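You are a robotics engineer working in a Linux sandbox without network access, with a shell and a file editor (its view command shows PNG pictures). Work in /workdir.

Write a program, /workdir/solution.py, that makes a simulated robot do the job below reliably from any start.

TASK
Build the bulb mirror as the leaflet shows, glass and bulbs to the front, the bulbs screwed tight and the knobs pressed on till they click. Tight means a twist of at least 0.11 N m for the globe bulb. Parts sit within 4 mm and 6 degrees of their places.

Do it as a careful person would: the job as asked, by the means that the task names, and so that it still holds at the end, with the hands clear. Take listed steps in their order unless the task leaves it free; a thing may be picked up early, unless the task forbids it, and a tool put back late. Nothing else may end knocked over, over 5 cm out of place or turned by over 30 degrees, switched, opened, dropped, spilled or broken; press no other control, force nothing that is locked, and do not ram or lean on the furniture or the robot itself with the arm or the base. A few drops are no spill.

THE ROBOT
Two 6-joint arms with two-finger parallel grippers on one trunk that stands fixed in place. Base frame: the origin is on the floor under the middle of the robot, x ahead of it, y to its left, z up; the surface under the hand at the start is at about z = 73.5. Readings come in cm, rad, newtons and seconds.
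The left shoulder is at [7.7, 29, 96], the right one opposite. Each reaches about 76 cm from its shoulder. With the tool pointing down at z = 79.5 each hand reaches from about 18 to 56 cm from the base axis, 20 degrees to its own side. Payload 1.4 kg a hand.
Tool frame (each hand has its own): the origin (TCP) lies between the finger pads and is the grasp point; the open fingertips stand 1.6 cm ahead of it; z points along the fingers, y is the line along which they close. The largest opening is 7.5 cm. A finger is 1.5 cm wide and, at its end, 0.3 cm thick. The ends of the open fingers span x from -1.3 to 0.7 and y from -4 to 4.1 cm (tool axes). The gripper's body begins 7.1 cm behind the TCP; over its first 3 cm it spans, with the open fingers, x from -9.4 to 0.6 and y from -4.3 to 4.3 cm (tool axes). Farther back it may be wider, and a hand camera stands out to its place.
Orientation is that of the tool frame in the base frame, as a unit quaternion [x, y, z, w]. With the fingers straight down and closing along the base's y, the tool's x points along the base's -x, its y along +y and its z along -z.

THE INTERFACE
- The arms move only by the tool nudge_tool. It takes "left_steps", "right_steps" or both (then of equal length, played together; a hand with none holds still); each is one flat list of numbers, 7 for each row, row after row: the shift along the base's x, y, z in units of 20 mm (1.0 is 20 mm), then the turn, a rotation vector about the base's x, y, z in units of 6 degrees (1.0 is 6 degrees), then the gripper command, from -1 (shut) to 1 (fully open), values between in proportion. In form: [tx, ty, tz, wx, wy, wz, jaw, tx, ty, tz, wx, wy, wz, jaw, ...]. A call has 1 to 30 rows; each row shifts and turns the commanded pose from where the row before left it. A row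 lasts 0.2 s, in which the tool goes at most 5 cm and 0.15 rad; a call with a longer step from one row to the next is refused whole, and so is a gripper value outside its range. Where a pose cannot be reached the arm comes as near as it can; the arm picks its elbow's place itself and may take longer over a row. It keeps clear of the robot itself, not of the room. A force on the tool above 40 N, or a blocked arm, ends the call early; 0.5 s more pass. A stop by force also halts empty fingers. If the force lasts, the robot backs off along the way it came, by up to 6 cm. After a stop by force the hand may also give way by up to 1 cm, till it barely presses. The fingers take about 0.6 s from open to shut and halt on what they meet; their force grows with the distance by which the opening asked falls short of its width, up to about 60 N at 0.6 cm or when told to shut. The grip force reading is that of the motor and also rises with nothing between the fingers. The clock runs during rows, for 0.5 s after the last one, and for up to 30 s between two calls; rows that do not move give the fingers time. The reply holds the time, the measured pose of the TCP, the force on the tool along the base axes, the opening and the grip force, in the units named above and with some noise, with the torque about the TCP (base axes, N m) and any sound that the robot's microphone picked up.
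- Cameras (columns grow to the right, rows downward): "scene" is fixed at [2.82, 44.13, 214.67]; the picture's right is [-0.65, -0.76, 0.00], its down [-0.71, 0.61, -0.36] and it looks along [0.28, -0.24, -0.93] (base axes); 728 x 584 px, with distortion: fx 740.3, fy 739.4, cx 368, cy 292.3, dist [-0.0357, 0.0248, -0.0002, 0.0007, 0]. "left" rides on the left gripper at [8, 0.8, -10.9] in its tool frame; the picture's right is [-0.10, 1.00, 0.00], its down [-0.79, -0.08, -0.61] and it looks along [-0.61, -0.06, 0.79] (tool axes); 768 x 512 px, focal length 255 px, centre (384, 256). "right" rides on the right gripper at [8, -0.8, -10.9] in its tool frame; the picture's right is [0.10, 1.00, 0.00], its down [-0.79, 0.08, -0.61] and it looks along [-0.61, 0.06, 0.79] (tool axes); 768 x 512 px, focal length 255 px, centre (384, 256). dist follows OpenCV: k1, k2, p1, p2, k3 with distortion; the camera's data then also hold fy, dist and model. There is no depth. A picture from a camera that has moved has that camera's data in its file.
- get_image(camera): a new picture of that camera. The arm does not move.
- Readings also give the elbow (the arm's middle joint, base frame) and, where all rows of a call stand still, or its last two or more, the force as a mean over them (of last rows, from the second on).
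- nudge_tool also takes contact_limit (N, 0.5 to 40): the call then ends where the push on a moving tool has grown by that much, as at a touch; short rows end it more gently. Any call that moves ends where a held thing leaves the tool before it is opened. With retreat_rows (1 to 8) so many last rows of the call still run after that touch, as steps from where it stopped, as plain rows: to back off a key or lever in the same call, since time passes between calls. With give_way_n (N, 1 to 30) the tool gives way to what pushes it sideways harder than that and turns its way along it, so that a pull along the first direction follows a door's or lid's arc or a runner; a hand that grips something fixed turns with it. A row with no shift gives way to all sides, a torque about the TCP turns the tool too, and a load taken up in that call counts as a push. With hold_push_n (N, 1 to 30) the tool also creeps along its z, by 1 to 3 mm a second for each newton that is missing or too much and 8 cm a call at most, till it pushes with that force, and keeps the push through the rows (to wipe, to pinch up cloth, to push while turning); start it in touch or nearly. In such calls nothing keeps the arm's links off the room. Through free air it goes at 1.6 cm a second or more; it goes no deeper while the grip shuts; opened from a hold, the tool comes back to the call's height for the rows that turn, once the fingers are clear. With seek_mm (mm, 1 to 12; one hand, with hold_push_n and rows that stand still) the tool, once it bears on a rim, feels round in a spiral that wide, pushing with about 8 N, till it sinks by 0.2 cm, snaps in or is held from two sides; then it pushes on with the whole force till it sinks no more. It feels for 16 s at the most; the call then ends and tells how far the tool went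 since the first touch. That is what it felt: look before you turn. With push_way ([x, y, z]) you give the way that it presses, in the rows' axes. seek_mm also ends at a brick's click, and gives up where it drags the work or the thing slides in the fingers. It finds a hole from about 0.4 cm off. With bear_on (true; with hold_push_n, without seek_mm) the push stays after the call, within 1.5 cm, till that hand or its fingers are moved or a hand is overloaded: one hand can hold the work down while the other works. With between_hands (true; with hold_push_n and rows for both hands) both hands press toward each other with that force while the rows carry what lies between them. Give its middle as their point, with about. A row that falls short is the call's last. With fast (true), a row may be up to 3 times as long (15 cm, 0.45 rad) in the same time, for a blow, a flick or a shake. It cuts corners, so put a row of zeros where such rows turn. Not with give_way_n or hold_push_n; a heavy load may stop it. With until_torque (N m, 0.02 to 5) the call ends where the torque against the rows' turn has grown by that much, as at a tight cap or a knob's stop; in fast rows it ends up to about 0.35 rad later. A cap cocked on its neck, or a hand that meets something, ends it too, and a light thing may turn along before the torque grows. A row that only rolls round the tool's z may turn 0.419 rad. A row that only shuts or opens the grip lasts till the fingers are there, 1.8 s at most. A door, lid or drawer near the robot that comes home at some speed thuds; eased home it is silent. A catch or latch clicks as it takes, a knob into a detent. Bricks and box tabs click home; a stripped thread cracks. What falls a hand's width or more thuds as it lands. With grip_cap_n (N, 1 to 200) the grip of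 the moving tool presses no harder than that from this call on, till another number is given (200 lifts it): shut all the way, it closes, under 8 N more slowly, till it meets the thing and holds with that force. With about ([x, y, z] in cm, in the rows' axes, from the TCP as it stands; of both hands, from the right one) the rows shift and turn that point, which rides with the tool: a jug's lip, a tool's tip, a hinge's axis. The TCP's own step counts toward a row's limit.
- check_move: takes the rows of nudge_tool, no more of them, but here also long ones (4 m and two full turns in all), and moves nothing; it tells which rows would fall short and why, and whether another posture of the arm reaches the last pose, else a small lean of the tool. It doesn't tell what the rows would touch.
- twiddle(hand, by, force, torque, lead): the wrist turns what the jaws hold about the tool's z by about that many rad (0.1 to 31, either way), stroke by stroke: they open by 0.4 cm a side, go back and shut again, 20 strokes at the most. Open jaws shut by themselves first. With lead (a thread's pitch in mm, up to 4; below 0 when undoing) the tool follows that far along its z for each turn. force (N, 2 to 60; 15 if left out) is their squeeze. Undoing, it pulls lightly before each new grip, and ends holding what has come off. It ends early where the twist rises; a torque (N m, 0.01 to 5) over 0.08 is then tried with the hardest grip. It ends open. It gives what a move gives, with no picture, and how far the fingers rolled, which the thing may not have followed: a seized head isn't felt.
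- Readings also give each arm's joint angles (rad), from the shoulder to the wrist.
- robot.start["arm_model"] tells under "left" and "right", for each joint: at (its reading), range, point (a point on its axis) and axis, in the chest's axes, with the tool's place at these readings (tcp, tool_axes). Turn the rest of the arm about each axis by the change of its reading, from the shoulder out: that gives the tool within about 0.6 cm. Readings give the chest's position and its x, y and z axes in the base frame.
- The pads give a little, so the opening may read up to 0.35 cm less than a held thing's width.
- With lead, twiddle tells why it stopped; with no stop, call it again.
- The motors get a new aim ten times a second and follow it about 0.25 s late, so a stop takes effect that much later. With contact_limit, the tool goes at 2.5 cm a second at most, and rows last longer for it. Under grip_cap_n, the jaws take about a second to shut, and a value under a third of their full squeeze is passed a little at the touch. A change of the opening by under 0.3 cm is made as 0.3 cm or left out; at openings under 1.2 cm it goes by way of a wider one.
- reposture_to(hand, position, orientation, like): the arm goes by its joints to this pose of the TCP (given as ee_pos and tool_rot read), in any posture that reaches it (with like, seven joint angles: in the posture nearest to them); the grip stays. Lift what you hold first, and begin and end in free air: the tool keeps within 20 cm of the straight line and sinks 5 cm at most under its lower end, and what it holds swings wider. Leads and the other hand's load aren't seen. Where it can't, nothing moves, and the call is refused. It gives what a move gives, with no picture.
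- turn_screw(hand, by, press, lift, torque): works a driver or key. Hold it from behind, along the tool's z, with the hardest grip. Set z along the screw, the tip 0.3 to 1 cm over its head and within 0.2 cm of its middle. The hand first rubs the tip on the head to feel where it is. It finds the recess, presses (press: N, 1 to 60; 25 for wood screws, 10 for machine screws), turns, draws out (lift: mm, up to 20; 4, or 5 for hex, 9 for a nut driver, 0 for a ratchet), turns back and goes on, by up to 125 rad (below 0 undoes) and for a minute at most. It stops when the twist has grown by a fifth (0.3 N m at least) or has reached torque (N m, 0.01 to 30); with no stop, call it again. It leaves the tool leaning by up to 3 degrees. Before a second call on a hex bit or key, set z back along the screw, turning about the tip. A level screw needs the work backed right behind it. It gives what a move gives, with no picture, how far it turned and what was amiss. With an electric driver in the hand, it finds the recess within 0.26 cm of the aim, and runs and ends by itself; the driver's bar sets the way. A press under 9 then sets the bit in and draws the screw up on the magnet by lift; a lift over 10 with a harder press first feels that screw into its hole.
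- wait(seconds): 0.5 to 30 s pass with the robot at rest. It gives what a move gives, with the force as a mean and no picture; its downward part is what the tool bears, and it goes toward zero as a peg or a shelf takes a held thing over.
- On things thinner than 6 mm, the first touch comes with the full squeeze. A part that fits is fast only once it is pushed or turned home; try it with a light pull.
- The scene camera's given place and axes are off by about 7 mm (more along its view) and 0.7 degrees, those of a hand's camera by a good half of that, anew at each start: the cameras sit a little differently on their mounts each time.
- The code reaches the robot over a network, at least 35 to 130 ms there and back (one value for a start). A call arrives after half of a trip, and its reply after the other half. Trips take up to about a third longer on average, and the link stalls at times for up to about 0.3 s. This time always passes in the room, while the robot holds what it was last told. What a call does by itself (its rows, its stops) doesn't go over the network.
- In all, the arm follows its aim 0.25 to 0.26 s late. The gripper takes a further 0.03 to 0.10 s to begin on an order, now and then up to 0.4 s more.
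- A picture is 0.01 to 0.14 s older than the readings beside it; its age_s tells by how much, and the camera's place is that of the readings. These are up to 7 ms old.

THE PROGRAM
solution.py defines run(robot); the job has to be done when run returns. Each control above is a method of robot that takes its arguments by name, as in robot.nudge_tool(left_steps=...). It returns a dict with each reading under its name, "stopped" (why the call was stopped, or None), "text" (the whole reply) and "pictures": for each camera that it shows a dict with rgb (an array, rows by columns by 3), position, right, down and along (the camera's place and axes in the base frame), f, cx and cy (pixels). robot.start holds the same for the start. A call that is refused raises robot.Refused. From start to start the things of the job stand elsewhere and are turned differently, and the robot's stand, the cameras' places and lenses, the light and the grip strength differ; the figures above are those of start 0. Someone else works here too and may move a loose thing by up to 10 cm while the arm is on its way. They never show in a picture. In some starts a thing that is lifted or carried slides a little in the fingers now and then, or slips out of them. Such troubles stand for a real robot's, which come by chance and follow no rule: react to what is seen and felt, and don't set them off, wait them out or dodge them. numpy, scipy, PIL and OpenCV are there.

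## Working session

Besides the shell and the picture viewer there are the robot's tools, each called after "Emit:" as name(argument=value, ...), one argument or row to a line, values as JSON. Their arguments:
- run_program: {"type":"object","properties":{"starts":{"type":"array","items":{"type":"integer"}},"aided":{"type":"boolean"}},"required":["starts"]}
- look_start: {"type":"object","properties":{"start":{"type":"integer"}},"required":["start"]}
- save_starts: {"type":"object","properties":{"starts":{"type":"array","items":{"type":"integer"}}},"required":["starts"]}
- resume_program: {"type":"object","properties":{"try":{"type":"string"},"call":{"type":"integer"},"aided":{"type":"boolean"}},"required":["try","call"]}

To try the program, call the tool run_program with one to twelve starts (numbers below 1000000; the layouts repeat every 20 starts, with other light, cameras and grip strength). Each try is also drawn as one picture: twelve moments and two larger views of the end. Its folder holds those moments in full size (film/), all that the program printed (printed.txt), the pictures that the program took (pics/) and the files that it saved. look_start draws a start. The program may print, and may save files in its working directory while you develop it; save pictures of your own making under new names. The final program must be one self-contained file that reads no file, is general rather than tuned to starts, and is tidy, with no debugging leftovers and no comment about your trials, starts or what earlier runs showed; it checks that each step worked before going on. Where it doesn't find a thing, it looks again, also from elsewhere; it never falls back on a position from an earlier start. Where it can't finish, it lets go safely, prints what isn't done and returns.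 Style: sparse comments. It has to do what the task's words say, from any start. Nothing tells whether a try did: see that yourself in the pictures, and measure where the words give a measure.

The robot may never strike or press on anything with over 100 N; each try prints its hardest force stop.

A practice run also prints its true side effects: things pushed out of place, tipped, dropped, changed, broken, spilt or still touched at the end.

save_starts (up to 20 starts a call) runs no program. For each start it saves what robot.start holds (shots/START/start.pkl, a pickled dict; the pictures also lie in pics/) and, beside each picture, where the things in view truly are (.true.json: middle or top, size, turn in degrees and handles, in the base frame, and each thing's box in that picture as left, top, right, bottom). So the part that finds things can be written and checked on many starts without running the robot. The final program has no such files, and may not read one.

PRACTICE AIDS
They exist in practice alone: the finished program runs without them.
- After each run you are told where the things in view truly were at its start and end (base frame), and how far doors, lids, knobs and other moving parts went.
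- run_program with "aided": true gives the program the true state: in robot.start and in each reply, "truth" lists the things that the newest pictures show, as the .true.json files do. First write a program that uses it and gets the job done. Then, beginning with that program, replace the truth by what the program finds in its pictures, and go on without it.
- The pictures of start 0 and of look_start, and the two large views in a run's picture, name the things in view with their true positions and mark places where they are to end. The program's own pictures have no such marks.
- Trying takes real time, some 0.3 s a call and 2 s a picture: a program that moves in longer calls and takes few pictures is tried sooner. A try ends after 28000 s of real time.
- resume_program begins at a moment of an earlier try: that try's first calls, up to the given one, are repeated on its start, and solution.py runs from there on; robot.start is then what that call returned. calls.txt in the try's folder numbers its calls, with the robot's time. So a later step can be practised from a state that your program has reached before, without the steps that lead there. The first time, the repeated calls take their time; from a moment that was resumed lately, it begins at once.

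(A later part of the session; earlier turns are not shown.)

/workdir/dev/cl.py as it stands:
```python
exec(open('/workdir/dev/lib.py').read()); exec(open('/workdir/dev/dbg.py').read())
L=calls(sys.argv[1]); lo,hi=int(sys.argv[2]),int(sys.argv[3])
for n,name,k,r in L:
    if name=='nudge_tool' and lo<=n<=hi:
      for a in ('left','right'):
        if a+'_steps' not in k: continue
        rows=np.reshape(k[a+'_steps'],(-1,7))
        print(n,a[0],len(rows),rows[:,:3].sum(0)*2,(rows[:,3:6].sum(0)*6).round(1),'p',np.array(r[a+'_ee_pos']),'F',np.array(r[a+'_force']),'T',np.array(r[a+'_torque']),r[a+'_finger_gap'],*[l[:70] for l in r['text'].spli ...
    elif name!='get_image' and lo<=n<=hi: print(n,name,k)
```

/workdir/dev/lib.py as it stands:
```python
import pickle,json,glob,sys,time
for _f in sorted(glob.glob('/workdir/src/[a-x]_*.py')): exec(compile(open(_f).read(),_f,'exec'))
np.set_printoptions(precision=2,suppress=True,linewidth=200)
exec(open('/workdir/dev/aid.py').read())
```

```bash
cd /workdir; cat src/f_find.py src/j_fit.py
```

```text
# ---------------------------------------------------------------- finding things

WHITE, WARM, DARK = range(3)
CONTRAST = (0.06, 0.08, 0.3)
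CELL = 0.3


def border(tint, height, half_x, half_y, reach, centre=(0, 0)):
    """Four rows of spots inside a rectangle that have more of a tint than their partners outside."""
    sides = []
    for out, half, other in ((X, half_x, half_y), (Y, half_y, half_x), (-X, half_x, half_y), (-Y, half_y, half_x)):
        spots = centre + out[:2] * half + out[1::-1] * np.linspace(-0.7, 0.7, int(min(other + 1, 7)))[:, None] * other
        sides.append((tint, height, spots - out[:2] * reach, spots + out[:2] * reach))
    return sides


def blob(tint, height, inner, outer):
    out = rz(np.arange(0, 360, 30))[:, :2, 0]
    return [(tint, height, part * inner, part * outer) for part in np.split(out, 2)]


def dots(tint, height, centres, offsets):
    """Spots that have more of a tint than the places at the offsets from them."""
    centres, offsets = np.array(centres, float), np.array(offsets, float)
    return [(tint, height, np.repeat(centres, len(offsets), 0), (centres[:, None] + offsets).reshape(-1, 2))]


def swapped(sides):
    return [(tint, height, outer, inner) for tint, height, inner, outer in sides]


class Pattern:
    """How a thing looks from above, the ways in which it can lie there, and the scores that prove it."""

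    def __init__(self, sides, yaws, rests, least, fit):
        self.sides, self.yaws, self.rests, self.least, self.fit = sides, yaws, np.array(rests), least, fit

    def scan(self, view, low, high):
        """The best places of the pattern between two corners of the table, as rows of score, x, y and yaw."""
        camera, margin = view.arm.camera(), int(max(norm(np.vstack(s[2:])).max() for s in self.sides) / CELL) + 2
        x, y = (np.arange(a - margin * CELL, b + margin * CELL, CELL) for a, b in zip(low, high))
        maps = {}
        for tint, height in {side[:2] for side in self.sides}:
            uv, depth = project(camera, np.stack(np.broadcast_arrays(x[:, None], y, TABLE + height), 2))
            hidden = (depth < 2) | (depth > 70) | (sample(view.mask, uv) > 0)
            maps[tint, height] = np.where(hidden, np.float32('nan'), sample(view.tint(tint), uv) / CONTRAST[tint])
        rows, columns = len(x) - 2 * margin, len(y) - 2 * margin
        best, best_yaw = np.full((rows, columns), -1, np.float32), np.zeros((rows, columns))
        for yaw in self.yaws:
            means = []
            for tint, height, *spots in self.sides:
                total, seen = 0, maps[tint, height]
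                for (i, j), (k, m) in np.rint(np.stack(spots, 1) @ rz(yaw)[:2, :2].T / CELL).astype(int) + margin:
                    step = seen[i:i + rows, j:j + columns] - seen[k:k + rows, m:m + columns]
                    total = total + cv2.patchNaNs(step / (abs(step) + 1), 0.1)
                means.append(total / len(spots[0]))
            score = 0.7 * np.mean(means, 0) + 0.3 * np.min(means, 0)
            best_yaw[score > best] = yaw
            best = np.maximum(best, score)
        best = cv2.GaussianBlur(best, (0, 0), 1)
        i, j = np.nonzero((best == cv2.dilate(best, np.ones((7, 7)))) & (best > self.least))
        places = np.c_[best[i, j], x[i + margin], y[j + margin], best_yaw[i, j]]
        return places[np.argsort(-places[:, 0])]


def patterns():
    half_turn, full_turn, facing = np.arange(0, 180, 3), np.arange(0, 360, 4), np.arange(-132, -47, 3)
    rim = swapped(border(WARM, 1.2, 13, 16, 1.1))
    card = border(WARM, 1.85, 9.9, 6.25, 0.8, (0, -1.75)) + border(WARM, 2.6, 11.2, 1.7, 0.8, (0, 11.5))[::2]
    nests = dots(WHITE, 5.0, np.array(NESTS)[:, :2, 3], [(-3.3, 0), (3.3, 0)])
    rail = border(WHITE, 3.4, 12.3, 1.8, 0.6) + swapped(dots(WHITE, 4.3, [(-4, 0), (4, 0)], [(-2.8, 0), (2.8, 0)]))
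    post = border(WHITE, 3.4, 1.8, 9.1, 0.6) + swapped(dots(WHITE, 4.3, [(0, -2.3), (0, 5.3)], [(0, -2.8), (0, 2.6)]))
    return {'bulb tray': [Pattern(rim[::2] + card + nests * 2, facing, [EYE], 0.36, 0.48)],
            'base': [Pattern(border(WHITE, BASE_TOP, 14.5, 6, 0.9), half_turn, rz([0, 180]), 0.5, 0.72)],
            'frame tray': [Pattern(rim, facing, [EYE], 0.4, 0.72)],
            'rail': [Pattern(rail, half_turn, [move(0, 0, 1.5) @ rx(-90)], 0.53, 0.64)],
            'post': [Pattern(post, full_turn, [move(0, -9.1, 1.5) @ rx(-90)], 0.5, 0.63)],
            'knob': [Pattern(blob(DARK, 2.1, 1.1, 2.7), [0], [EYE], 0.45, 0.78)],
            'finial': [Pattern(blob(WARM, 2.4, 0.5, 2.2), [0], [EYE], 0.66, 0.6)],
            'bulb': [Pattern(blob(WHITE, 5.0, 1.3, 3.0), [0], [move(0, 0, 4.58)], 0.5, 0.7)]}


PATTERNS = patterns()


def over(tray, points):
    return (abs(apply(inv(tray.pose()), points)[..., :2]) < (13, 16)).all(-1)


def centre_of(thing):
    return Z * {'post': 9, 'pane': 8, 'knob': 1, 'finial': 1.6}.get(thing.kind, 0)


class Finder(Rig):
    """Finds things of which the place isn't known."""

    def __init__(self, robot):
        super().__init__(robot)
        self.area = np.array([(15, -62), (72, 76)], float)
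        self.bulb_tray, self.base, self.frame_tray = map(self.belief.add, ('bulb tray', 'base', 'frame tray'))
        self.trays = [self.bulb_tray, self.frame_tray]

    def loose(self, *kinds):
        return [t for t in self.belief.things if t.known and t.parent in (None, *self.trays) and t.kind in kinds]

    def floor_at(self, points):
        """Height of the table, or of a tray's floor, under points."""
        return TABLE + TRAY_FLOOR * sum(over(tray, points) for tray in self.trays if tray.known)

    def load_trays(self):
        for thing, tray in itertools.product(self.loose(*HANDLING), self.trays):
            if thing.parent is None and over(tray, apply(thing.pose(), centre_of(thing))):
                self.belief.adopt(thing, tray)

    def suppose(self, view, thing, pose, centre):
        """Takes a thing to lie where the picture suggests; its place is tied to the camera's errors."""
        belief = self.belief
        belief.put(thing, None, pose, spread((8, 8, 0.06), (0.3, 0.3, 15)), move(centre))
        sight = unit(centre - view.arm.camera()[:3, 3])
        A = np.vstack([np.c_[np.eye(3) - np.outer(sight, sight), np.zeros((3, 3))] / 0.3, np.r_[0, 0, 0, sight] / 0.035])
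        A = A @ adjoint(move(-centre) @ pose)
        belief.update(belief.relative(thing, view.arm), A.T @ A, np.zeros(6))

    def candidates(self, view, thing, low, high):
        """Rows of merit, pose and centre of the ways in which a thing may lie in a picture."""
        belief, eye, options = self.belief, view.arm.camera()[:3, 3], []
        flat = thing.kind.endswith('tray')
        tall = np.vstack([TRUNK] + [t.boxes()[5 * t.kind.endswith('tray'):] for t in belief.things if t.known and not flat])
        before = belief.P.copy(), thing.parent, thing.local
        for pattern in PATTERNS[thing.kind]:
            tried = 0
            for score, x, y, yaw in pattern.scan(view, low, high)[:30]:
                centre = np.array([x, y, TABLE + pattern.sides[0][1]])
                poses = move(x, y, TABLE if flat else self.floor_at(centre)) @ rz(yaw) @ pattern.rests
                poses = poses[room_for(poses, thing.shape.probes, tall) > -0.7]
                if tried == 4 or not len(poses) or blocked(eye, centre[None], tall, np.zeros(len(tall)))[0]:
                    continue
                tried += 1
                for pose in poses:
                    self.suppose(view, thing, pose, centre)
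                    found = belief.match(view, thing)
                    belief.P, thing.known = before[0].copy(), False
                    if found and found.good and found.score > pattern.fit:
                        shift = move(*(pose[:3, :3] @ found.twist[:3])[:2] * (thing.kind in SMALL), 0)
                        if room_for(shift @ pose, thing.shape.probes, tall) > -0.7:
                            options.append((score + found.score, shift @ pose, apply(shift, centre)))
        thing.parent, thing.local = before[1:]
        return options

    def find(self, view, thing):
        """Searches a picture for a thing."""
        eye = view.arm.camera()[:2, 3]
        low, high = np.maximum(self.area[0], eye - 45), np.minimum(self.area[1], eye + 45)
        options = self.candidates(view, thing, low, high) if (high - low > 1).all() else []
        if options:
            self.suppose(view, thing, *max(options, key=lambda option: option[0])[1:])
            for _ in range(2):
                view.matches.update(self.belief.observe(view, [thing]))
        return bool(options)


# ---------------------------------------------------------------- fitting parts

class Fitter(Hands):
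    """Puts held parts into their seats."""

    def jostle(self):
        """Allows for the mirror having shifted a little under the hand."""
        self.belief.loosen(self.base, spread((0.08, 0.08, 0), (0, 0, 0.4)))
        for thing in self.mirror():
            if thing is not self.base:
                self.belief.loosen(thing, spread((0.02, 0.02, 0.01), 0.1))

    def mirror_seen(self):
        """Whether the newest picture shows the mirror, perhaps a little off its place."""
        shifts = [(self.base, spread((k, k, 0), (0, 0, 4 * k))) for k in (0.3, 1.0)]
        parts = [t for t in self.mirror() if t in self.view.matches and t.kind in ('base', 'post', 'rail')]
        return any(self.view.matches[t].good for t in parts) or any(self.sighted(self.view, t, shifts) for t in parts)

    def orient(self, arm, seat, thing):
        """Picks the best of the alike ways for a held part to sit; gives the degrees that a bulb can then be turned."""
        ease = self.rate_seat(arm, seat, grasp=inv(thing.local))
        if ease.max() < 0:
            ease = self.rate_seat(arm, seat)[:, [norm((seat.how.grasps - inv(thing.local)).reshape(-1, 16)).argmin()]]
        length, end = (v[0] for v in longest_run(ease > 0))
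        if length < (4 if thing.kind == 'bulb' else 1):
            raise NoPlan(f'the {thing.kind} cannot be fitted as it is held')
        spare = max(length - 11, 0) // 2
        self.belief.respin(thing, inv(seat.how.twins[end - spare if thing.kind == 'bulb' else ease.argmax()]))
        return 15 * min(length - 1, 10)

    def line_up(self, arm, seat, thing):
        """Holds a part just clear of its seat and squares it up in the pictures of both hands; gives the onlooker."""
        how, viewer = seat.how, self.other(arm)
        host = seat.hosts[0].thing if seat.hosts else self.base
        slipped = spread((0.06, 0.01, 0.06), (0.2, 1, 0.2))

        def at(height):
            return self.seat_pose(seat) @ move(0, 0, how.stroke + height)

        self.travel(arm, at(2.0) @ inv(thing.local))
        self.belief.loosen(thing, slipped, EYE)
        self.spot(arm, thing)
        seen = self.mirror_seen()
        sweep = arm.solve(at(np.linspace(-how.stroke, 2, 4)) @ inv(thing.local))
        sweep = [*sweep, arm.solve(at(-how.stroke) @ inv(thing.local) @ move(0, 0, -4))]
        if thing.kind == 'bulb':
            sweep += list(arm.solve(at(0) @ rz(-np.arange(30, 151, 30)) @ inv(thing.local)))
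        sweep = [q for q in sweep if joint_room(q) > 0]
        keys = how.keys if thing.kind in ('pane', 'rail') else how.keys.mean(0)[None]
        self.carry_to(arm, thing, at(1.2))
        for key in keys[np.argsort(-norm(apply(at(0), keys) - viewer.shoulder[:3, 3]))]:
            R = at(0)[:3, :3]
            doubt = R.T @ self.belief.doubt(thing, host, apply(at(0), key)) @ R
            weak = R[:, :2] @ np.linalg.eigh(doubt[:2, :2])[1][:, 1]
            slope = 0.5 if thing.kind in ('post', 'pane') else 0.15
            watching = self.watch(viewer, around(at(0) @ move(key), 2.2, (0.2, 1.6)), sweep,
                                  rate=lambda u: -2 * abs(u @ R[:, 2] - slope) - 1.5 * abs(u @ weak))
            if watching:
                self.spot(viewer, thing)
                seen = self.mirror_seen() or seen
            self.note('seen', arm, thing, self.seat_pose(seat))
        if not seen:
            raise Lost(self.base)
        if not watching:
            self.make_way(viewer, sweep)
        self.carry_to(arm, thing, at(0.7))
        self.look(arm)
        if watching:
            self.spot(viewer, thing)
        for _ in range(4):
            self.carry_to(arm, thing, at(0.3))
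            self.note('near', arm, thing, self.seat_pose(seat))
            if self.miss(thing, self.seat_pose(seat))[0] < (0.13 if thing.kind in SMALL else 0.1):
                break
        return viewer if watching else arm

    def swing(self, arm, hub, degrees, **options):
        """Turns the hand about a hub's z, following the thread; gives the degrees made and whether it got there."""
        arm.anchor()
        before, a = arm.pose(), np.linspace(0, degrees, int(abs(degrees) / 2) + 2)[1:]
        through = self.trace(arm, hub @ rz(a) @ move(0, 0, a / 360 * PITCH) @ inv(hub) @ before, **options)
        return abs(difference(arm.pose(), before)[3:] @ hub[:3, 2]) / DEG, through

    def start_thread(self, arm, seat, bulb, viewer, span):
        """Feeds a bulb up to the thread and gives it a first stroke; tells whether that went as it should."""
        start = TURNS * PITCH
        self.press(arm, bulb, lambda: self.seat_pose(seat), 2.8, floor=start - 0.5)
        if self.miss(bulb, self.seat_pose(seat))[1] > start + 0.3:
            self.relax(arm)
            return False
        hub = frame(self.seat_pose(seat)[:3, :3], bulb.pose()[:3, 3])
        angle, _ = self.swing(arm, hub, -span, speed=2.5, until_torque=0.3)
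        self.note('first', arm, bulb, self.seat_pose(seat), angle)
        if angle < 40:
            self.swing(arm, hub, angle + 10, speed=2.5)
            return False
        arm.anchor()
        self.line(arm, move(hub[:3, 2] * np.clip(arm.force @ hub[:3, 2] / 12, 0, 0.35)) @ arm.pose())
        self.belief.loosen(bulb, spread((0.1, 0.02, 0.1), 2), EYE)
        self.jostle()
        self.spot(viewer, bulb)
        self.note('started', arm, bulb, self.seat_pose(seat))
        if self.miss(bulb, self.seat_pose(seat))[1] < start + 0.25:
            return True
        self.swing(arm, hub, angle + 10, speed=2.5)
        return False

    def has_caught(self, arm, seat, bulb, viewer):
        """Whether a bulb that has been let go stays straight; one that sags is gripped again."""
        self.jostle()
        self.belief.loosen(bulb, spread(0, (5, 5, 0)), bulb.local @ PIVOT)
        for eye in {arm, viewer}:
            self.look(eye)
        sag = norm(apply(inv(self.seat_pose(seat)), bulb.pose()[:3, 3])[:2])
        self.note('released', arm, bulb, self.seat_pose(seat), sag * 10)
        return sag < 0.3

    def tighten(self, arm, seat, bulb, viewer, grasp, span):
        """Screws a bulb in until the twist has stopped strokes running; gives False, holding it, if it never caught."""
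        turned, stops = span, 0
        for stroke in range(26):
            self.grip(arm, 2 * BULB_RADIUS + 1.0)
            if stroke < 2 and not self.has_caught(arm, seat, bulb, viewer):
                self.step(arm, frame(arm.pose()[:3, :3], bulb.pose()[:3, 3]))
                self.clasp(arm, bulb, 2 * BULB_RADIUS)
                return False
            hub = frame(self.seat_pose(seat)[:3, :3], bulb.pose()[:3, 3])
            now = heading((inv(hub) @ arm.pose() @ inv(grasp))[:3, 0])
            arm.anchor()
            self.trace(arm, hub @ rz(np.linspace(now, 0, int(abs(now) / 2) + 3)[1:]) @ grasp, 3.6)
            if stroke < 1 or norm(arm.force) > 4:
                self.sighted(self.look(arm), bulb, [(bulb, spread(0.15, 0.2))])
                hub = frame(self.seat_pose(seat)[:3, :3], bulb.pose()[:3, 3])
            if norm(difference(hub @ grasp, arm.pose())[:3]) > 0.17:
                self.step(arm, hub @ grasp)
            squeeze = GRIP['bulb'] + (12 if turned > 540 * TURNS else 0)
            if abs(self.grip(arm, 0, grip_cap_n=squeeze) - 2 * BULB_RADIUS) > 0.6:
                self.let_go(arm, 2 * BULB_RADIUS)
                raise Lost(bulb)
            angle, through = self.swing(arm, hub, -span, speed=1.5 if stops else 3.2, until_torque=0.2 + 0.04 * stops)
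            self.note('stroke', stroke, round(angle), round(turned + angle), through, arm.force @ hub[:3, :3], arm.gap)
            advance = min(angle, max(360 * TURNS - turned, 0)) / 360 * PITCH
            bulb.local, turned = bulb.local @ move(0, 0, -advance), turned + angle
            stops = 0 if through else stops + 1 if angle < 45 else 1
            if stops >= (2 if turned > 270 * TURNS else 4):
                return True
        self.let_go(arm, 2 * BULB_RADIUS)
        raise Failed('a bulb does not get tight')

    def fix(self, seat, thing, height=0.0):
        home = inv(self.base.pose()) @ self.seat_pose(seat) @ move(0, 0, height)
        self.belief.put(thing, self.base, home, spread((0.04, 0.04, 0.15), (0.6, 0.6, 0.5)), home)
        seat.thing = thing

    def insert(self, arm, seat, thing, viewer, span):
        """Slides or screws a lined-up part home; tells whether it got there."""
        if thing.kind == 'bulb':
            if not self.start_thread(arm, seat, thing, viewer, span):
                return False
            grasp = frame(inv(thing.local)[:3, :3], np.zeros(3))
            self.fix(seat, thing, (TURNS - span / 360) * PITCH)
            return self.tighten(arm, seat, thing, viewer, grasp, span)
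        self.press(arm, thing, lambda: self.seat_pose(seat), 4, 36 if thing.kind == 'knob' else 7)
        self.relax(arm)
        if thing.kind == 'knob':
            home = self.heard('snap', 'click')
        else:
            self.belief.loosen(thing, spread((0.15, 0.02, 0.15), (0.6, 2, 0.6)), EYE)
            self.jostle()
            self.spot(viewer, thing)
            home = self.miss(thing, self.seat_pose(seat))[1] < 0.4
        self.note('pressed', arm, thing, self.seat_pose(seat))
        if home:
            self.fix(seat, thing)
        return home

    def withdraw(self, arm, seat, thing):
        goal = self.seat_pose(seat)
        arm.anchor()
        self.line(arm, move(goal[:3, 2] * (seat.how.stroke + 2 - self.miss(thing, goal)[1])) @ arm.pose(), 0.8)
        self.belief.loosen(thing, spread((0.1, 0.02, 0.1), (1, 3, 1)), EYE)
        self.jostle()
        self.spot(arm, thing)

    def fit(self, arm, seat, thing):
        """Puts a held part into its seat, lets go and sees that it stays."""
        for _ in range(4):
            span = self.orient(arm, seat, thing)
            viewer = self.line_up(arm, seat, thing)
            self.note('lined up')
            if self.insert(arm, seat, thing, viewer, span):
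                break
            self.withdraw(arm, seat, thing)
        else:
            raise Failed(f'the {thing.kind} does not go in')
        self.let_go(arm, arm.gap + 0.1 + 0.2 * (thing.kind == 'bulb'))
        seat.done = True
        self.jostle()
        if not any(self.in_seat(self.look(eye), seat) for eye in (arm, viewer)):
            raise Lost(thing)
        self.note('left', arm, thing, self.base.pose() @ seat.local)

    def in_seat(self, view, seat):
        thing = seat.thing
        seen = self.sighted(view, thing, [(thing, spread((0.1, 0.1, 0.5), 1), thing.local)])
        return seen and max(self.miss(thing, self.seat_pose(seat))) < 0.45
```

```bash
cd /workdir; cat src/c_see.py; cat dev/common.py dev/dbg.py dev/xf.py dev/mk.sh
```

```text
# ---------------------------------------------------------------- pictures

FOCAL, CENTRE = 254.8, np.array([383.5, 255.5])


def nominal_mount(side):
    along = unit([-0.609, -0.06 * side, 0.791])
    right = unit([-0.0975 * side, 0.995, 0])
    right = unit(right - along * (along @ right))
    return frame(np.array([right, np.cross(along, right), along]).T, (8.02, 0.8 * side, -10.96))


def project(camera, points):
    local = (points - camera[:3, 3]) @ camera[:3, :3]
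    return local[..., :2] / np.maximum(local[..., 2:], 0.5) * FOCAL + CENTRE, local[..., 2]


def sample(image, uv):
    count = uv.size // 2
    flat = np.zeros((count // 1000 + 1) * 2000, np.float32)
    flat[:uv.size] = uv.ravel()
    out = cv2.remap(image, flat.reshape(-1, 1000, 2), None, cv2.INTER_LINEAR, borderMode=cv2.BORDER_REPLICATE)
    return out.reshape((-1,) + image.shape[2:])[:count].reshape(uv.shape[:-1] + image.shape[2:])


def hand_mask(mount, gap):
    mask = np.zeros((512, 768), np.uint8)
    tip = [(0.7, 0, 1.6), (0.7, 0.3, 1.6), (-1.3, 0, 1.6), (0.7, 0.67, -1.4), (0.7, 0, -1.4), (-3.2, 0, -1.4)]
    root = tip[3:] + [(0.7, 2.4, -5.1), (0.7, 2.5, -7.3), (0.7, 0, -7.3), (-8, 0, -6)]
    body = [(0.9, 4.5, -6.5), (0.9, 4.5, -10), (-2, 3, -16), (0.9, -4.5, -6.5), (0.9, -4.5, -10), (-2, -3, -16)]
    hulls = [(np.array(part) + Y * gap / 2) * (1, sign, 1) for part in (tip, root) for sign in (-1, 1)]
    for hull in hulls + [np.array(body)]:
        cv2.fillConvexPoly(mask, cv2.convexHull(project(mount, hull)[0].astype(np.int32)), 255)
    mask = cv2.dilate(mask, np.ones((7, 7)))
    mask[:3] = mask[-3:] = mask[:, :3] = mask[:, -3:] = 255
    return mask


def blocked(eye, points, boxes, pad):
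    """Which points lie behind one of the boxes (rows: rotation, centre, half size, rounding)."""
    R, centre, half, rounding = boxes[:, :9].reshape(-1, 3, 3), boxes[:, 9:12], boxes[:, 12:15], boxes[:, 15]
    length = norm(points - eye)
    ray = unit(points - eye) @ R + 1e-9
    start = (eye - centre)[:, None] @ R
    reach = (half + (rounding + pad)[:, None])[:, None]
    a, b = (-reach - start) / ray, (reach - start) / ray
    enter, leave = np.minimum(a, b).max(2), np.maximum(a, b).min(2)
    nearest = start - ray * (ray * start).sum(2, keepdims=True)
    inside = norm(nearest) < (norm(half) + rounding + pad)[:, None]
    deep = np.where(half.any(1)[:, None], enter, -(ray * start).sum(2) - 0.5 * rounding[:, None])
    return (inside & (enter < leave) & (leave > 0) & (deep < length - np.maximum(0.1, 4 * pad)[:, None])).any(0)


class View:
    """One picture of a hand camera."""

    def __init__(self, arm, rgb):
        self.arm, self.rgb, self.camera, self.matches = arm, rgb, None, {}
        self.image = cv2.GaussianBlur(np.sqrt(rgb.astype(np.float32) + 8) * 16, (0, 0), 0.6)
        self.mask = hand_mask(arm.mount, arm.gap)
        self.fields, self.tints = {}, None

    def tint(self, index):
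        """How white, how warm or how dark each pixel is, whatever the light."""
        if self.tints is None:
            r, g, b = cv2.split(np.log(cv2.GaussianBlur(self.rgb.astype(np.float32), (0, 0), 0.9) + 12))
            self.tints = np.min([r, g, b], 0), (r + g) / 2 - b, cv2.dilate(-np.max([r, g, b], 0), np.ones((3, 3)))
        return self.tints[index]

    def field(self, blur):
        """Edge strength and doubled edge angle, as a vector for each pixel."""
        if not self.fields:
            grey = self.image.mean(2, keepdims=True)
            image = grey + 2 * (self.image - grey)
            gx, gy = (cv2.Sobel(image, -1, *d) / 8 for d in ((1, 0), (0, 1)))
            v = np.stack([(gx * gx - gy * gy).mean(2), 2 * (gx * gy).mean(2)], 2)
            self.fields[0] = v / (norm(v) + 30)[..., None]
        if blur not in self.fields:
            self.fields[blur] = cv2.GaussianBlur(self.fields[0], (0, 0), blur)
        return self.fields[blur]

    def peaks(self, uv, normal, reach):
        """Offsets and strengths of the image's edges along the normals."""
        s = np.arange(-reach - 1, reach + 1.01, 0.5)
        along = normal[:, ::-1] * (-1, 1)
        spots = uv[:, None, None] + s[:, None, None] * normal[:, None, None]
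        profile = sample(self.image, spots + np.arange(-1.5, 2)[:, None] * along[:, None, None]).mean(2)
        step = profile[:, 2:] - profile[:, :-2]
        grey = step.mean(2)
        size = np.sqrt(grey ** 2 + 4 * ((step - grey[..., None]) ** 2).mean(2))
        a, b, c = size[:, :-2], size[:, 1:-1], size[:, 2:]
        strength = b * ((b >= a) & (b > c))
        offset = s[2:-2] + np.clip(0.25 * (a - c) / np.minimum(a - 2 * b + c, -1e-6), -0.3, 0.3)
        best = np.argsort(-strength, 1)[:, :4]
        strength = np.take_along_axis(strength, best, 1)
        return np.take_along_axis(offset, best, 1), strength ** 2 / (strength ** 2 + 30)


class Outline:
    """The edges of a shape as a camera, given in the shape's frame, should see them."""

    def __init__(self, rows, camera):
        P = rows[:, :3]
        self.uv, depth = project(camera, P)
        self.normal = unit((np.cross(P - camera[:3, 3], rows[:, 3:6]) @ camera[:3, :3])[:, :2])
        slope = (self.uv - CENTRE) / FOCAL
        pull = (camera[:3, :2].T - slope[:, :, None] * camera[:3, 2]) * (FOCAL / depth)[:, None, None]
        self.flow = np.concatenate([pull, np.cross(P[:, None], pull)], 2)
        self.J = (self.normal[:, :, None] * self.flow).sum(1)
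        pixels = norm(project(camera, P + rows[:, 3:6] * rows[:, 7:8])[0] - self.uv)
        group = rows[:, 8].astype(int)
        # Points of one edge share their errors, so an edge counts as few measurements.
        length = np.bincount(group, pixels)[group] + 1e-9
        self.count = rows[:, 6] * pixels / length * 3 * length / (length + 25)
        self.weight = rows[:, 6] * pixels / np.sqrt(1 + length / 40)
        self.noise = 0.4 ** 2 + (0.02 * FOCAL / depth) ** 2


def coarse_guesses(view, outline, root, rng):
    """Twists, in units of the prior's root, that put the outline on edges of the picture."""
    pick = rng.choice(len(outline.uv), 90, p=outline.weight / outline.weight.sum())
    flow, (nx, ny) = outline.flow[pick] @ root, outline.normal[pick].T
    doubled = np.stack([nx * nx - ny * ny, 2 * nx * ny], 1)
    scale = np.sqrt((flow ** 2).sum(1).mean(0))
    wide = norm(scale) > 10
    guesses = rng.normal(size=(8000 if wide else 2500, 6)) * 1.25
    for blur, keep in ((6.0, 120), (4.0, 80)) * int(wide) + ((3.0, 60), (2.0, 40), (1.2, 40)):
        spots = outline.uv[pick] + (flow @ guesses.T).transpose(2, 0, 1)
        score = (sample(view.field(blur), spots) * doubled).sum(2).mean(1)
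        best = guesses[np.argsort(-score * np.exp(-0.012 * (guesses ** 2).sum(1)))[:keep]]
        guesses = np.repeat(best, 25, 0) + rng.normal(size=(keep * 25, 6)) * np.minimum(0.6 * blur / scale, 0.5)
    chosen = []
    for guess in best:
        if all(norm((guess - other) * scale) > 4 for other in chosen):
            chosen.append(guess)
    return chosen[:4]


def refine(view, rows, camera, root, guess, widths):
    """Fits the edges from one guess; gives the score, the twist and the picture's information on it."""
    for width in widths:
        outline = Outline(rows, inv(exp6(root @ guess)) @ camera)
        offset, strength = view.peaks(outline.uv, outline.normal, np.ceil(2.2 * width))
        J, start, index = outline.J @ root, guess, np.arange(len(rows))
        for sigma in width * np.array([1, 0.85, 0.7, 0.6]):
            fit = strength * np.exp(-0.5 * ((offset - (J @ (guess - start))[:, None]) / sigma) ** 2)
            best = fit.argmax(1)
            trust, target = fit[index, best], offset[index, best] + J @ start
            w = trust * outline.count / outline.noise
            guess = np.linalg.solve(J.T @ (J * w[:, None]) + np.eye(6), J.T @ (w * target))
    evidence = outline.J.T @ (w * target)
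    score = trust @ outline.weight / outline.weight.sum()
    return score, guess, outline.J.T @ (outline.J * w[:, None]), evidence


# ---------------------------------------------------------------- what is known

class Thing:
    """A part or tray, placed in the frame of a hand, of another thing or of the robot's base."""

    def __init__(self, kind, shape=None):
        self.kind, self.shape = kind, shape or SHAPES[kind]
        self.parent, self.local, self.origin, self.slot, self.known = None, EYE, EYE, None, False

    def pose(self):
        return self.local if self.parent is None else self.parent.pose() @ self.local

    def jacobian(self, size):
        H = np.zeros((6, size)) if self.parent is None else self.parent.jacobian(size)
        H[:, self.slot] += adjoint(self.pose())
        return H

    def correct(self, d):
        self.local = self.local @ exp6(d)

    def boxes(self, T=None):
        T, solids = self.pose() if T is None else T, self.shape.solids
        return np.c_[np.tile(T[:3, :3].ravel(), (len(solids), 1)), apply(T, solids[:, :3]), solids[:, 3:]]


class Belief:
    """One Kalman filter over the errors of both arms and the poses of all things."""

    def __init__(self):
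        self.P, self.arms, self.things = np.zeros((0, 0)), [], []
        self.rng = np.random.default_rng(1)

    def enrol(self, member, sigma):
        size = len(self.P)
        member.slot = slice(size, size + len(sigma))
        self.P = np.pad(self.P, (0, len(sigma)))
        self.P[member.slot, member.slot] = np.diag(np.square(sigma))

    def add(self, kind, shape=None):
        thing = Thing(kind, shape)
        self.enrol(thing, np.zeros(6))
        self.things.append(thing)
        return thing

    def put(self, thing, parent, local, sigma, about=None):
        """Forgets where the thing was; sigma is in the axes of about, a frame of the parent."""
        thing.parent, thing.local, thing.known = parent, local, True
        self.P[thing.slot] = self.P[:, thing.slot] = 0
        self.loosen(thing, sigma, about)

    def loosen(self, thing, sigma, about=None):
        A = adjoint(inv(thing.local) @ (move(thing.local[:3, 3]) if about is None else about)) * sigma
        self.P[thing.slot, thing.slot] += A @ A.T

    def soften(self, share):
        """Takes back some certainty about the arms and about what lies on the table."""
        for arm in self.arms:
            self.P[arm.slot, arm.slot] += np.diag((share * arm.sigma) ** 2)
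        for thing in self.things:
            if thing.known and thing.parent is None:
                self.loosen(thing, share * spread((2, 2, 0.2), (0.5, 0.5, 4)))

    def adopt(self, thing, parent):
        """From now on a thing moves with what it lies on."""
        thing.parent, thing.local = parent, inv(parent.pose()) @ thing.pose()
        A = adjoint(inv(thing.local))
        self.P[thing.slot] -= A @ self.P[parent.slot]
        self.P[:, thing.slot] -= self.P[:, parent.slot] @ A.T

    def respin(self, thing, twin):
        """Swaps a thing's pose for one that looks the same."""
        A = adjoint(inv(twin))
        thing.local = thing.local @ twin
        self.P[thing.slot] = A @ self.P[thing.slot]
        self.P[:, thing.slot] = self.P[:, thing.slot] @ A.T

    def doubt(self, thing, other, point):
        """Covariance of a point of a thing against another thing or a hand."""
        H = thing.jacobian(len(self.P)) - other.jacobian(len(self.P))
        H = H[:3] + np.cross(H[3:].T, point).T
        return H @ self.P @ H.T

    def relative(self, thing, arm):
        """How the state moves the thing against the arm's camera, in the thing's frame."""
        size = len(self.P)
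        return adjoint(inv(thing.pose())) @ (thing.jacobian(size) - arm.camera_jacobian(size))

    def update(self, H, information, evidence):
        PH = self.P @ H.T
        gain = PH @ np.linalg.inv(np.eye(len(H)) + information @ H @ PH)
        step = gain @ evidence
        self.P -= gain @ information @ PH.T
        self.P = (self.P + self.P.T) / 2
        for member in self.arms + self.things:
            member.correct(step[member.slot])

    def visible(self, view, thing):
        arm, T = view.arm, thing.pose()
        camera = arm.camera()
        eye = camera[:3, 3]
        rows = thing.shape.edges(apply(inv(T), eye))
        points = apply(T, rows[:, :3])
        uv, depth = project(camera, points)
        keep = (depth > 2) & (depth < 70) & (abs(uv - CENTRE) < CENTRE - 3).all(1)
        if thing.kind == 'fingers':
            return rows[keep]
        keep &= (sample(view.mask, uv) == 0) & (points[:, 2] > TABLE + TRAY_FLOOR + 0.25)
        if keep.any():
            parts = [(t.boxes(), -0.12 if t is thing else -0.08 if t.parent is thing or t is thing.parent else 0.08)
                     for t in self.things if t.known]
            parts += [(other.boxes(), 0.2) for other in self.arms if other is not arm]
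            pad = np.concatenate([np.full(len(boxes), pad) for boxes, pad in parts])
            keep[keep] = ~blocked(eye, points[keep], np.vstack([boxes for boxes, _ in parts]), pad)
        return rows[keep]

    def match(self, view, thing):
        """Best fit of a thing in a picture, or None where too little of it is in view."""
        rows = self.visible(view, thing)
        if len(rows) < 10:
            return None
        camera = inv(thing.pose()) @ view.arm.camera()
        outline = Outline(rows, camera)
        if outline.weight.sum() < 18:
            return None
        H = self.relative(thing, view.arm)
        S = H @ self.P @ H.T + np.diag(spread(0.003, 0.01) ** 2)
        L = np.linalg.cholesky(S)
        flow = outline.flow.reshape(-1, 6) @ L
        root = L @ np.linalg.eigh(flow.T @ flow)[1]
        doubt = np.sqrt((flow ** 2).sum(1).mean())
        guesses = [np.zeros(6)] + (coarse_guesses(view, outline, root, self.rng) if doubt > 1.3 else [])
        fits = [refine(view, rows, camera, root, guess, (2.6, 1.6)) for guess in guesses]
        score, guess, information, evidence = max(fits, key=lambda f: f[0] * np.exp(-0.008 * f[1] @ f[1]))
        return Match(score, norm(guess), doubt, outline.weight.sum(), root @ guess, (H, information, evidence))

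    def distinctness(self, view, thing):
        """How many times its doubt a thing lies from the nearest of its kind."""
        place = thing.pose()[:3, 3]
        doubt = np.linalg.inv(self.doubt(thing, view.arm, place) + 0.01 * np.eye(3))
        gaps = [t.pose()[:3, 3] - place for t in self.things if t.known and t.kind == thing.kind and t is not thing]
        return np.sqrt(min([gap @ doubt @ gap for gap in gaps], default=999))

    def observe(self, view, things=None):
        """Corrects the belief by a picture, beginning with the things least in doubt; gives each thing's match."""
        eye, matches = view.arm.camera()[:3, 3], {}
        things = [t for t in things or self.things if t.known and norm(t.pose()[:3, 3] - eye) < 65]
        things.sort(key=lambda t: np.trace(self.doubt(t, view.arm, t.pose()[:3, 3])) + 0.05 / (1 + len(t.shape.probes)))
        for strict in (True, False):
            for thing in things:
                found = matches.get(thing)
                if (not found.good and found.doubt > 4) if found else self.distinctness(view, thing) > 4.5 + 3 * strict:
                    found = self.match(view, thing)
                    if found:
                        found.good &= not strict or found.doubt < 4 or found.score > 0.6 and found.size > 60
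                        matches[thing] = found
                    if found and found.good:
                        self.update(*found.measurement)
        view.camera = view.arm.camera()
        return matches


class Match:
    def __init__(self, score, surprise, doubt, size, twist, measurement):
        self.score, self.surprise, self.doubt, self.size = score, surprise, doubt, size
        self.twist, self.measurement = twist, measurement
        self.good = score > 0.4 + min(doubt, 20) / 150 and surprise < 5.5

class Dev(Builder):
    def look(s,arm,things=None):
        v=super().look(arm,things); snap(s,v)
        print('  look',s.robot.calls,arm.name[0],brief(v.matches))
        return v
    def find(s,v,t):
        ok=super().find(v,t)
        if ok: print('  found',t.kind,t.pose()[:3,3],heading(t.pose()[:3,0]).round())
        return ok
    def note(s,tag,*w):
        if tag in('lined up','fetched','done','surveyed'): return checkpoint(s,tag)
        if tag=='overview': return snap(s,w[0])
        if tag=='trouble':
            import traceback; return print('TROUBLE',s.robot.calls,repr(w[0]),' < '.join(f.name for f in traceback.extract_tb(w[0].__traceback__)[:0:-1]))
        if len(w)<3 or not isinstance(w[1],Thing): return print(tag.upper() if tag in('seat','stand') else tag,*w)
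        arm,thing,goal=w[:3]
        if tag=='grasp': d=log6(inv(goal)@arm.pose()); return print(tag,thing.kind,s.robot.calls,d[:3],d[3:]/DEG)
        d=log6(inv(goal)@thing.pose()); key=HANDLING[thing.kind].keys[0]; R=goal[:3,:3]
        sd=np.sqrt(np.diag(R.T@s.belief.doubt(thing,s.base,apply(thing.pose(),key))@R))
        print(tag,s.robot.calls,'d',d[:3],(d[3:]/DEG).round(1),'sd',(sd*10).round(1),'F',arm.force@R,'gap',arm.gap,*['%.1f'%v for v in w[3:]])
def guarded(f):
    def run(robot):
        try: f(robot)
        except Exception:
            import traceback; print(traceback.format_exc()[-900:])
    return run
import pickle,time,os
np.set_printoptions(precision=2,suppress=True,linewidth=200)
class Spy:
    """Counts calls and keeps the truth."""
    def __init__(s,robot):
        s.robot=robot; s.start=robot.start; s.Refused=robot.Refused; s.calls=0; s.pics=0; s.truth={}; s.note(robot.start); s.t0=time.time(); watchdog(s)
    def note(s,r):
        s.last=r.get('truth') or []
        for t in s.last: s.truth[(t['name'],round(t['centre'][0]),round(t['centre'][1]))]=t
    def __getattr__(s,name):
        f=getattr(s.robot,name)
        def call(**k):
            r=f(**k); s.calls+=1; s.note(r)
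            with open('log.pkl','ab') as o: pickle.dump((s.calls,name,k,{a:b for a,b in r.items() if a not in('pictures','truth')}),o)
            if name!='get_image':
                ex=[l for l in r['text'].split('\n') if l and not l.startswith(('time_s','left_','right_','chest','left joints','right joints','stops so far'))]
                if ex or r['stopped']: print(f'   !{s.calls}',r['stopped'],' | '.join(ex)[:400])
            return r
        return call
def snap(rig,view,tag=''):
    s=rig.robot; s.pics+=1; b=rig.belief
    cv2.imwrite(f'p{s.calls:04d}.jpg',view.rgb[:,:,::-1],[1,97])
    P=b.P; b.P=None; blob=pickle.dumps((b,b.arms.index(view.arm),P.astype(np.float32) if os.environ.get('FULL') else None)); b.P=P
    open(f'p{s.calls:04d}.pkl','wb').write(blob)
def brief(m): return ' '.join(f"{t.kind[:2]}{x.score:.2f}/{x.surprise:.0f}/{x.doubt:.0f}" for t,x in m.items())
import sys,types,__main__
class Pk(pickle.Pickler):
    def reducer_override(s,o):
        if isinstance(o,type) and globals().get(o.__name__) is o and o.__module__==__name__: return (eval,('__import__("sys").DEVG["%s"]'%o.__name__,))
        return NotImplemented
    def persistent_id(s,o):
        if isinstance(o,Shape):
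            return next((k for k in SHAPES if SHAPES[k] is o),'knob')
        if isinstance(o,(Spy,View)): return 'none'
class Un(pickle.Unpickler):
    def persistent_load(s,k): return SHAPES.get(k)
sys.DEVG=globals()
def dump(o,f): Pk(open(f,'wb')).dump(o)
def load(f): return Un(open(f,'rb')).load()
def snap(rig,view):
    s=rig.robot; s.pics+=1; b=rig.belief
    cv2.imwrite(f'p{s.calls:04d}.jpg',view.rgb[:,:,::-1],[1,97])
    P=b.P; b.P=np.diag(P).copy(); dump((b,view.arm,s.last),f'p{s.calls:04d}.pkl'); b.P=P
def checkpoint(rig,tag=''):
    r=rig.reply; rig.reply=None; dump((rig,rig.robot.calls),f'c{rig.robot.calls:04d}.pkl'); rig.reply=r; print('checkpoint',tag,rig.robot.calls,'t',r['time_s'])
def restore(robot,run,call):
    rig,n=load(f'/workdir/runs/{run}/c{call:04d}.pkl'); rig.robot=Spy(robot); rig.robot.calls=n; rig.reply=robot.start; rig.sounds=[]
    for a in rig.belief.arms: a.lead=getattr(a,'lead',np.zeros(6))
    return rig

def calls(run):
    f=open(__import__('glob').glob(f'/workdir/runs/{run}*')[0]+'/log.pkl','rb'); L=[]
    while 1:
        try: L.append(pickle.load(f))
        except EOFError: return L
import faulthandler,threading
LIMIT=1500
def watchdog(spy):
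    def loop():
        last,t=-1,time.time()
        while 1:
            time.sleep(5)
            if spy.calls!=last: last,t=spy.calls,time.time()
            if time.time()-t>300 or time.time()-spy.t0>LIMIT:
                print('WATCHDOG',spy.calls,flush=True); faulthandler.dump_traceback(open('hang.txt','w')); os._exit(3)
    threading.Thread(target=loop,daemon=True).start()
LIMIT=3000
@guarded
def run(robot):
    s=Dev(Spy(robot)); s.build(); s.stand_down(); print('DONE',[x.kind for x in s.seats if not x.done],s.reply['time_s'],round(time.time()-s.robot.t0))
#!/bin/bash
cd /workdir; cat src/[a-x]_*.py dev/aid.py dev/dbg.py dev/common.py dev/$1.py > solution.py; python -c "import ast;ast.parse(open('solution.py').read())"
```

```bash
cd /workdir; ls; ls runs 2>/dev/null | tail -3; d=$(ls -d */022_start5 022_start5 2>/dev/null | head -1); echo $d; grep -v "hardest press" $d/printed.txt | sed -n '1,400p' | grep -n -i -E "haul|drag|trouble|stand" | head -60; python dev/cl.py 022_start5 205 222
```

```text
dev
pics
runs
shots
solution.py
src
start0
v
021_start5
021_start7
022_start5
runs/022_start5
17:STAND [38.79 -2.37] -5.380059652360284 2
69:TROUBLE 101 Lost('the post has slipped from the fingers') send < follow < trace < line < pick < fetch < fill < <lambda>
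74:TROUBLE 108 Lost('the post is not where it was') close_in < seize < pick < fetch < fill < <lambda>
107:STAND [35.29 -5.54] -49.999999999999986 1
108:drag left 17 17
111:haul [-3.61 -3.4   0.    0.    0.   -0.77] [-1.   0.6  0.2] [-0.07 -0.35  0.88] 3.56
112:haul [-3.93 -3.45  0.    0.    0.   -0.66] [-1.2  4.1  0.1] [-0.07 -0.01  0.82] 3.56
113:haul [-2.6  -2.04  0.    0.    0.   -0.41] [2.2 2.3 0.1] [-0.28 -0.09  1.03] 3.56
114:haul [-1.86 -0.82  0.    0.    0.   -0.23] [0.7 3.5 1.8] [-0.01  0.13  0.8 ] 3.56
115:haul [0.28 0.22 0.   0.   0.   0.04] [ 6.2 -2.2 -5.6] [-0.28 -0.15  0.71] 3.56
116:haul [ 0.59 -0.06  0.    0.    0.    0.02] [-3.9  6.1  4. ] [0.32 0.26 0.39] 3.56
117:haul [0.54 0.01 0.   0.   0.   0.02] [-1.6  1.7 -0.8] [-0.05 -0.2   0.44] 3.56
118:haul [0.44 0.01 0.   0.   0.   0.02] [-2.4  2.6  1.9] [0.1  0.06 0.23] 3.56
155:STAND [47.29 -1.54] 3.508354649267438e-15 11
156:drag left 19 19
159:haul [11.78  4.36  0.    0.    0.    0.85] [ 0.  -4.6 -2.6] [ 0.   -0.15 -1.03] 3.56
160:haul [11.24  4.23  0.    0.    0.    0.76] [-21.4   0.4  10.3] [ 0.37 -0.37 -1.68] 3.59
162:haul [8.2  4.38 0.   0.   0.   0.54] [-0.3 -0.1  0.4] [0.01 0.03 0.01] 0.0
165:TROUBLE 224 Lost('the base is not where it was') drag < relocate < fill < <lambda>
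179:TROUBLE 253 Failed('the base cannot be found') recover
180:STAND [54.93  2.28] 23.213705411805744 11
192:TROUBLE 270 Lost('the base is not where it was') line_up < fit < fill < <lambda>
200:TROUBLE 282 Lost('the base is not where it was') line_up < fit < fill < <lambda>
217:TROUBLE 311 Failed('the base cannot be found') recover
223:TROUBLE 318 Lost('the base is not where it was') line_up < fit < fill < <lambda>
231:TROUBLE 341 Lost('the base is not where it was') line_up < fit < fill < <lambda>
206 r 1 [0. 0. 0.] [0. 0. 0.] p [34.37 -8.83 88.71] F [0.9 0.4 0. ] T [-0.03 -0.01  0.01] 1.36 
207 r 7 [-1.13 -1.03  3.34] [-0.5  0.6  0.9] p [33.54 -9.61 91.98] F [-1.  -0.5 -0.8] T [0.02 0.03 0.02] 1.36 
209 l 1 [0. 0. 0.] [0. 0. 0.] p [53.43  7.74 99.31] F [-0.9 -0.1  1.2] T [-0.02  0.   -0.03] 4.75 
210 l 28 [-11.75  -3.46 -14.31] [ 33.6 -98.5 -94.1] p [41.22  4.53 84.63] F [-1.8  1.2  0.9] T [ 0.01  0.02 -0.06] 4.75 
212 l 6 [ 1.02 -1.33 -0.58] [-0.5 -0.6 -0.3] p [42.39  3.14 84.08] F [-1.4  1.2  1.4] T [-0.01  0.02 -0.05] 4.75 
214 l 7 [ 1.06 -1.43 -1.34] [ 1.   1.3 -0.2] p [43.74  1.51 83.27] F [-1.3  0.4  1.3] T [-0.05 -0.03 -0.03] 4.75 
215 l 1 [0. 0. 0.] [0. 0. 0.] p [43.84  1.57 83.27] F [-1.1  0.8  1.2] T [ 0.   -0.01  0.04] 3.56 {'grip_cap_n': 55}
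216 l 9 [1.62 2.85 0.71] [-0.2 -1.8 13.4] p [43.79  2.5  83.39] F [ 0.  -4.6 -2.6] T [ 0.   -0.15 -1.03] 3.56 
217 l 12 [ 2.21  4.86 -0.5 ] [ 1.9  0.2 21.9] p [45.34  4.23 83.28] F [-21.4   0.4  10.3] T [ 0.37 -0.37 -1.68] 3.59 
218 l 12 [1.71 5.08 0.27] [ 1.5 -0.8 20.3] p [49.18 13.99 83.6 ] F [-0.3 -0.1  0.4] T [0.01 0.03 0.01] 0.0 stopped in row 11 (left hand): the held thing left the tool; the comma 
219 l 2 [0. 0. 0.] [0. 0. 0.] p [49.18 13.98 83.6 ] F [-0.2  0.3  1.4] T [-0.01  0.    0.01] 0.0 
220 l 1 [0. 0. 0.] [0. 0. 0.] p [49.18 13.97 83.6 ] F [-0.6  0.7 -0.1] T [ 0.02 -0.01  0.01] 4.77 
221 l 7 [-3.76 -0.28  1.51] [ 0.3 -0.3 -0. ] p [45.57 13.42 85.11] F [ 1.2 -1.5 -1.1] T [ 0.02  0.05 -0.06] 4.77 
```

```bash
cd /workdir; ls runs/022_start5 | grep -E "^p02[0-3].*jpg" | tr '\n' ' '; cat dev/ov.py | head -40; python dev/ov.py 022_start5 2 1 - 211 213 222 224
```

```text
p0205.jpg p0208.jpg p0211.jpg p0213.jpg p0222.jpg p0224.jpg p0227.jpg p0229.jpg p0231.jpg p0234.jpg p0236.jpg p0239.jpg exec(open('/workdir/dev/lib.py').read()); exec(open('/workdir/dev/dbg.py').read())
# ov.py run cols scale crop calls...
run=glob.glob(f'/workdir/runs/{sys.argv[1]}*')[0]; cols=int(sys.argv[2]); k=float(sys.argv[3]); crop=sys.argv[4]; ims=[]
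for c in sys.argv[5:]:
    raw=c.endswith('r'); c=c.rstrip('r')
    b,arm,tr=load(f'{run}/p{int(c):04d}.pkl'); rgb=cv2.imread(f'{run}/p{int(c):04d}.jpg')[:,:,::-1].copy()
    v=View(arm,rgb); im=draw(b,v,k,[] if False else None) if not raw else cv2.resize(rgb[:,:,::-1],None,fx=k,fy=k,interpolation=cv2.INTER_CUBIC)
    if crop.startswith('c'):
        x,y,h=map(int,crop[1:].split(',')); x0,y0,x1,y1=x-h,y-h,x+h,y+h
    elif crop.startswith('t'):
        a=b.arms[0 if crop[1]=='l' else 1]; th=[t for t in b.things if t.parent is a]; p=(th[0].pose() if th else a.pose())[:3,3]
        x,y=project(arm.camera(),p)[0].astype(int); h=int(crop[2:]); x=np.clip(x,h,768-h); y=np.clip(y,h,512-h); x0,y0,x1,y1=x-h,y-h,x+h,y+h
    elif crop!='-': x0,y0,x1,y1=map(int,crop.split(','))
    if crop!='-': im=im[int(y0*k):int(y1*k),int(x0*k):int(x1*k)].copy()
    cv2.putText(im,c+arm.name[0],(4,14),0,0.5,(0,0,255),1); ims.append(im)
tile(ims,cols)
```

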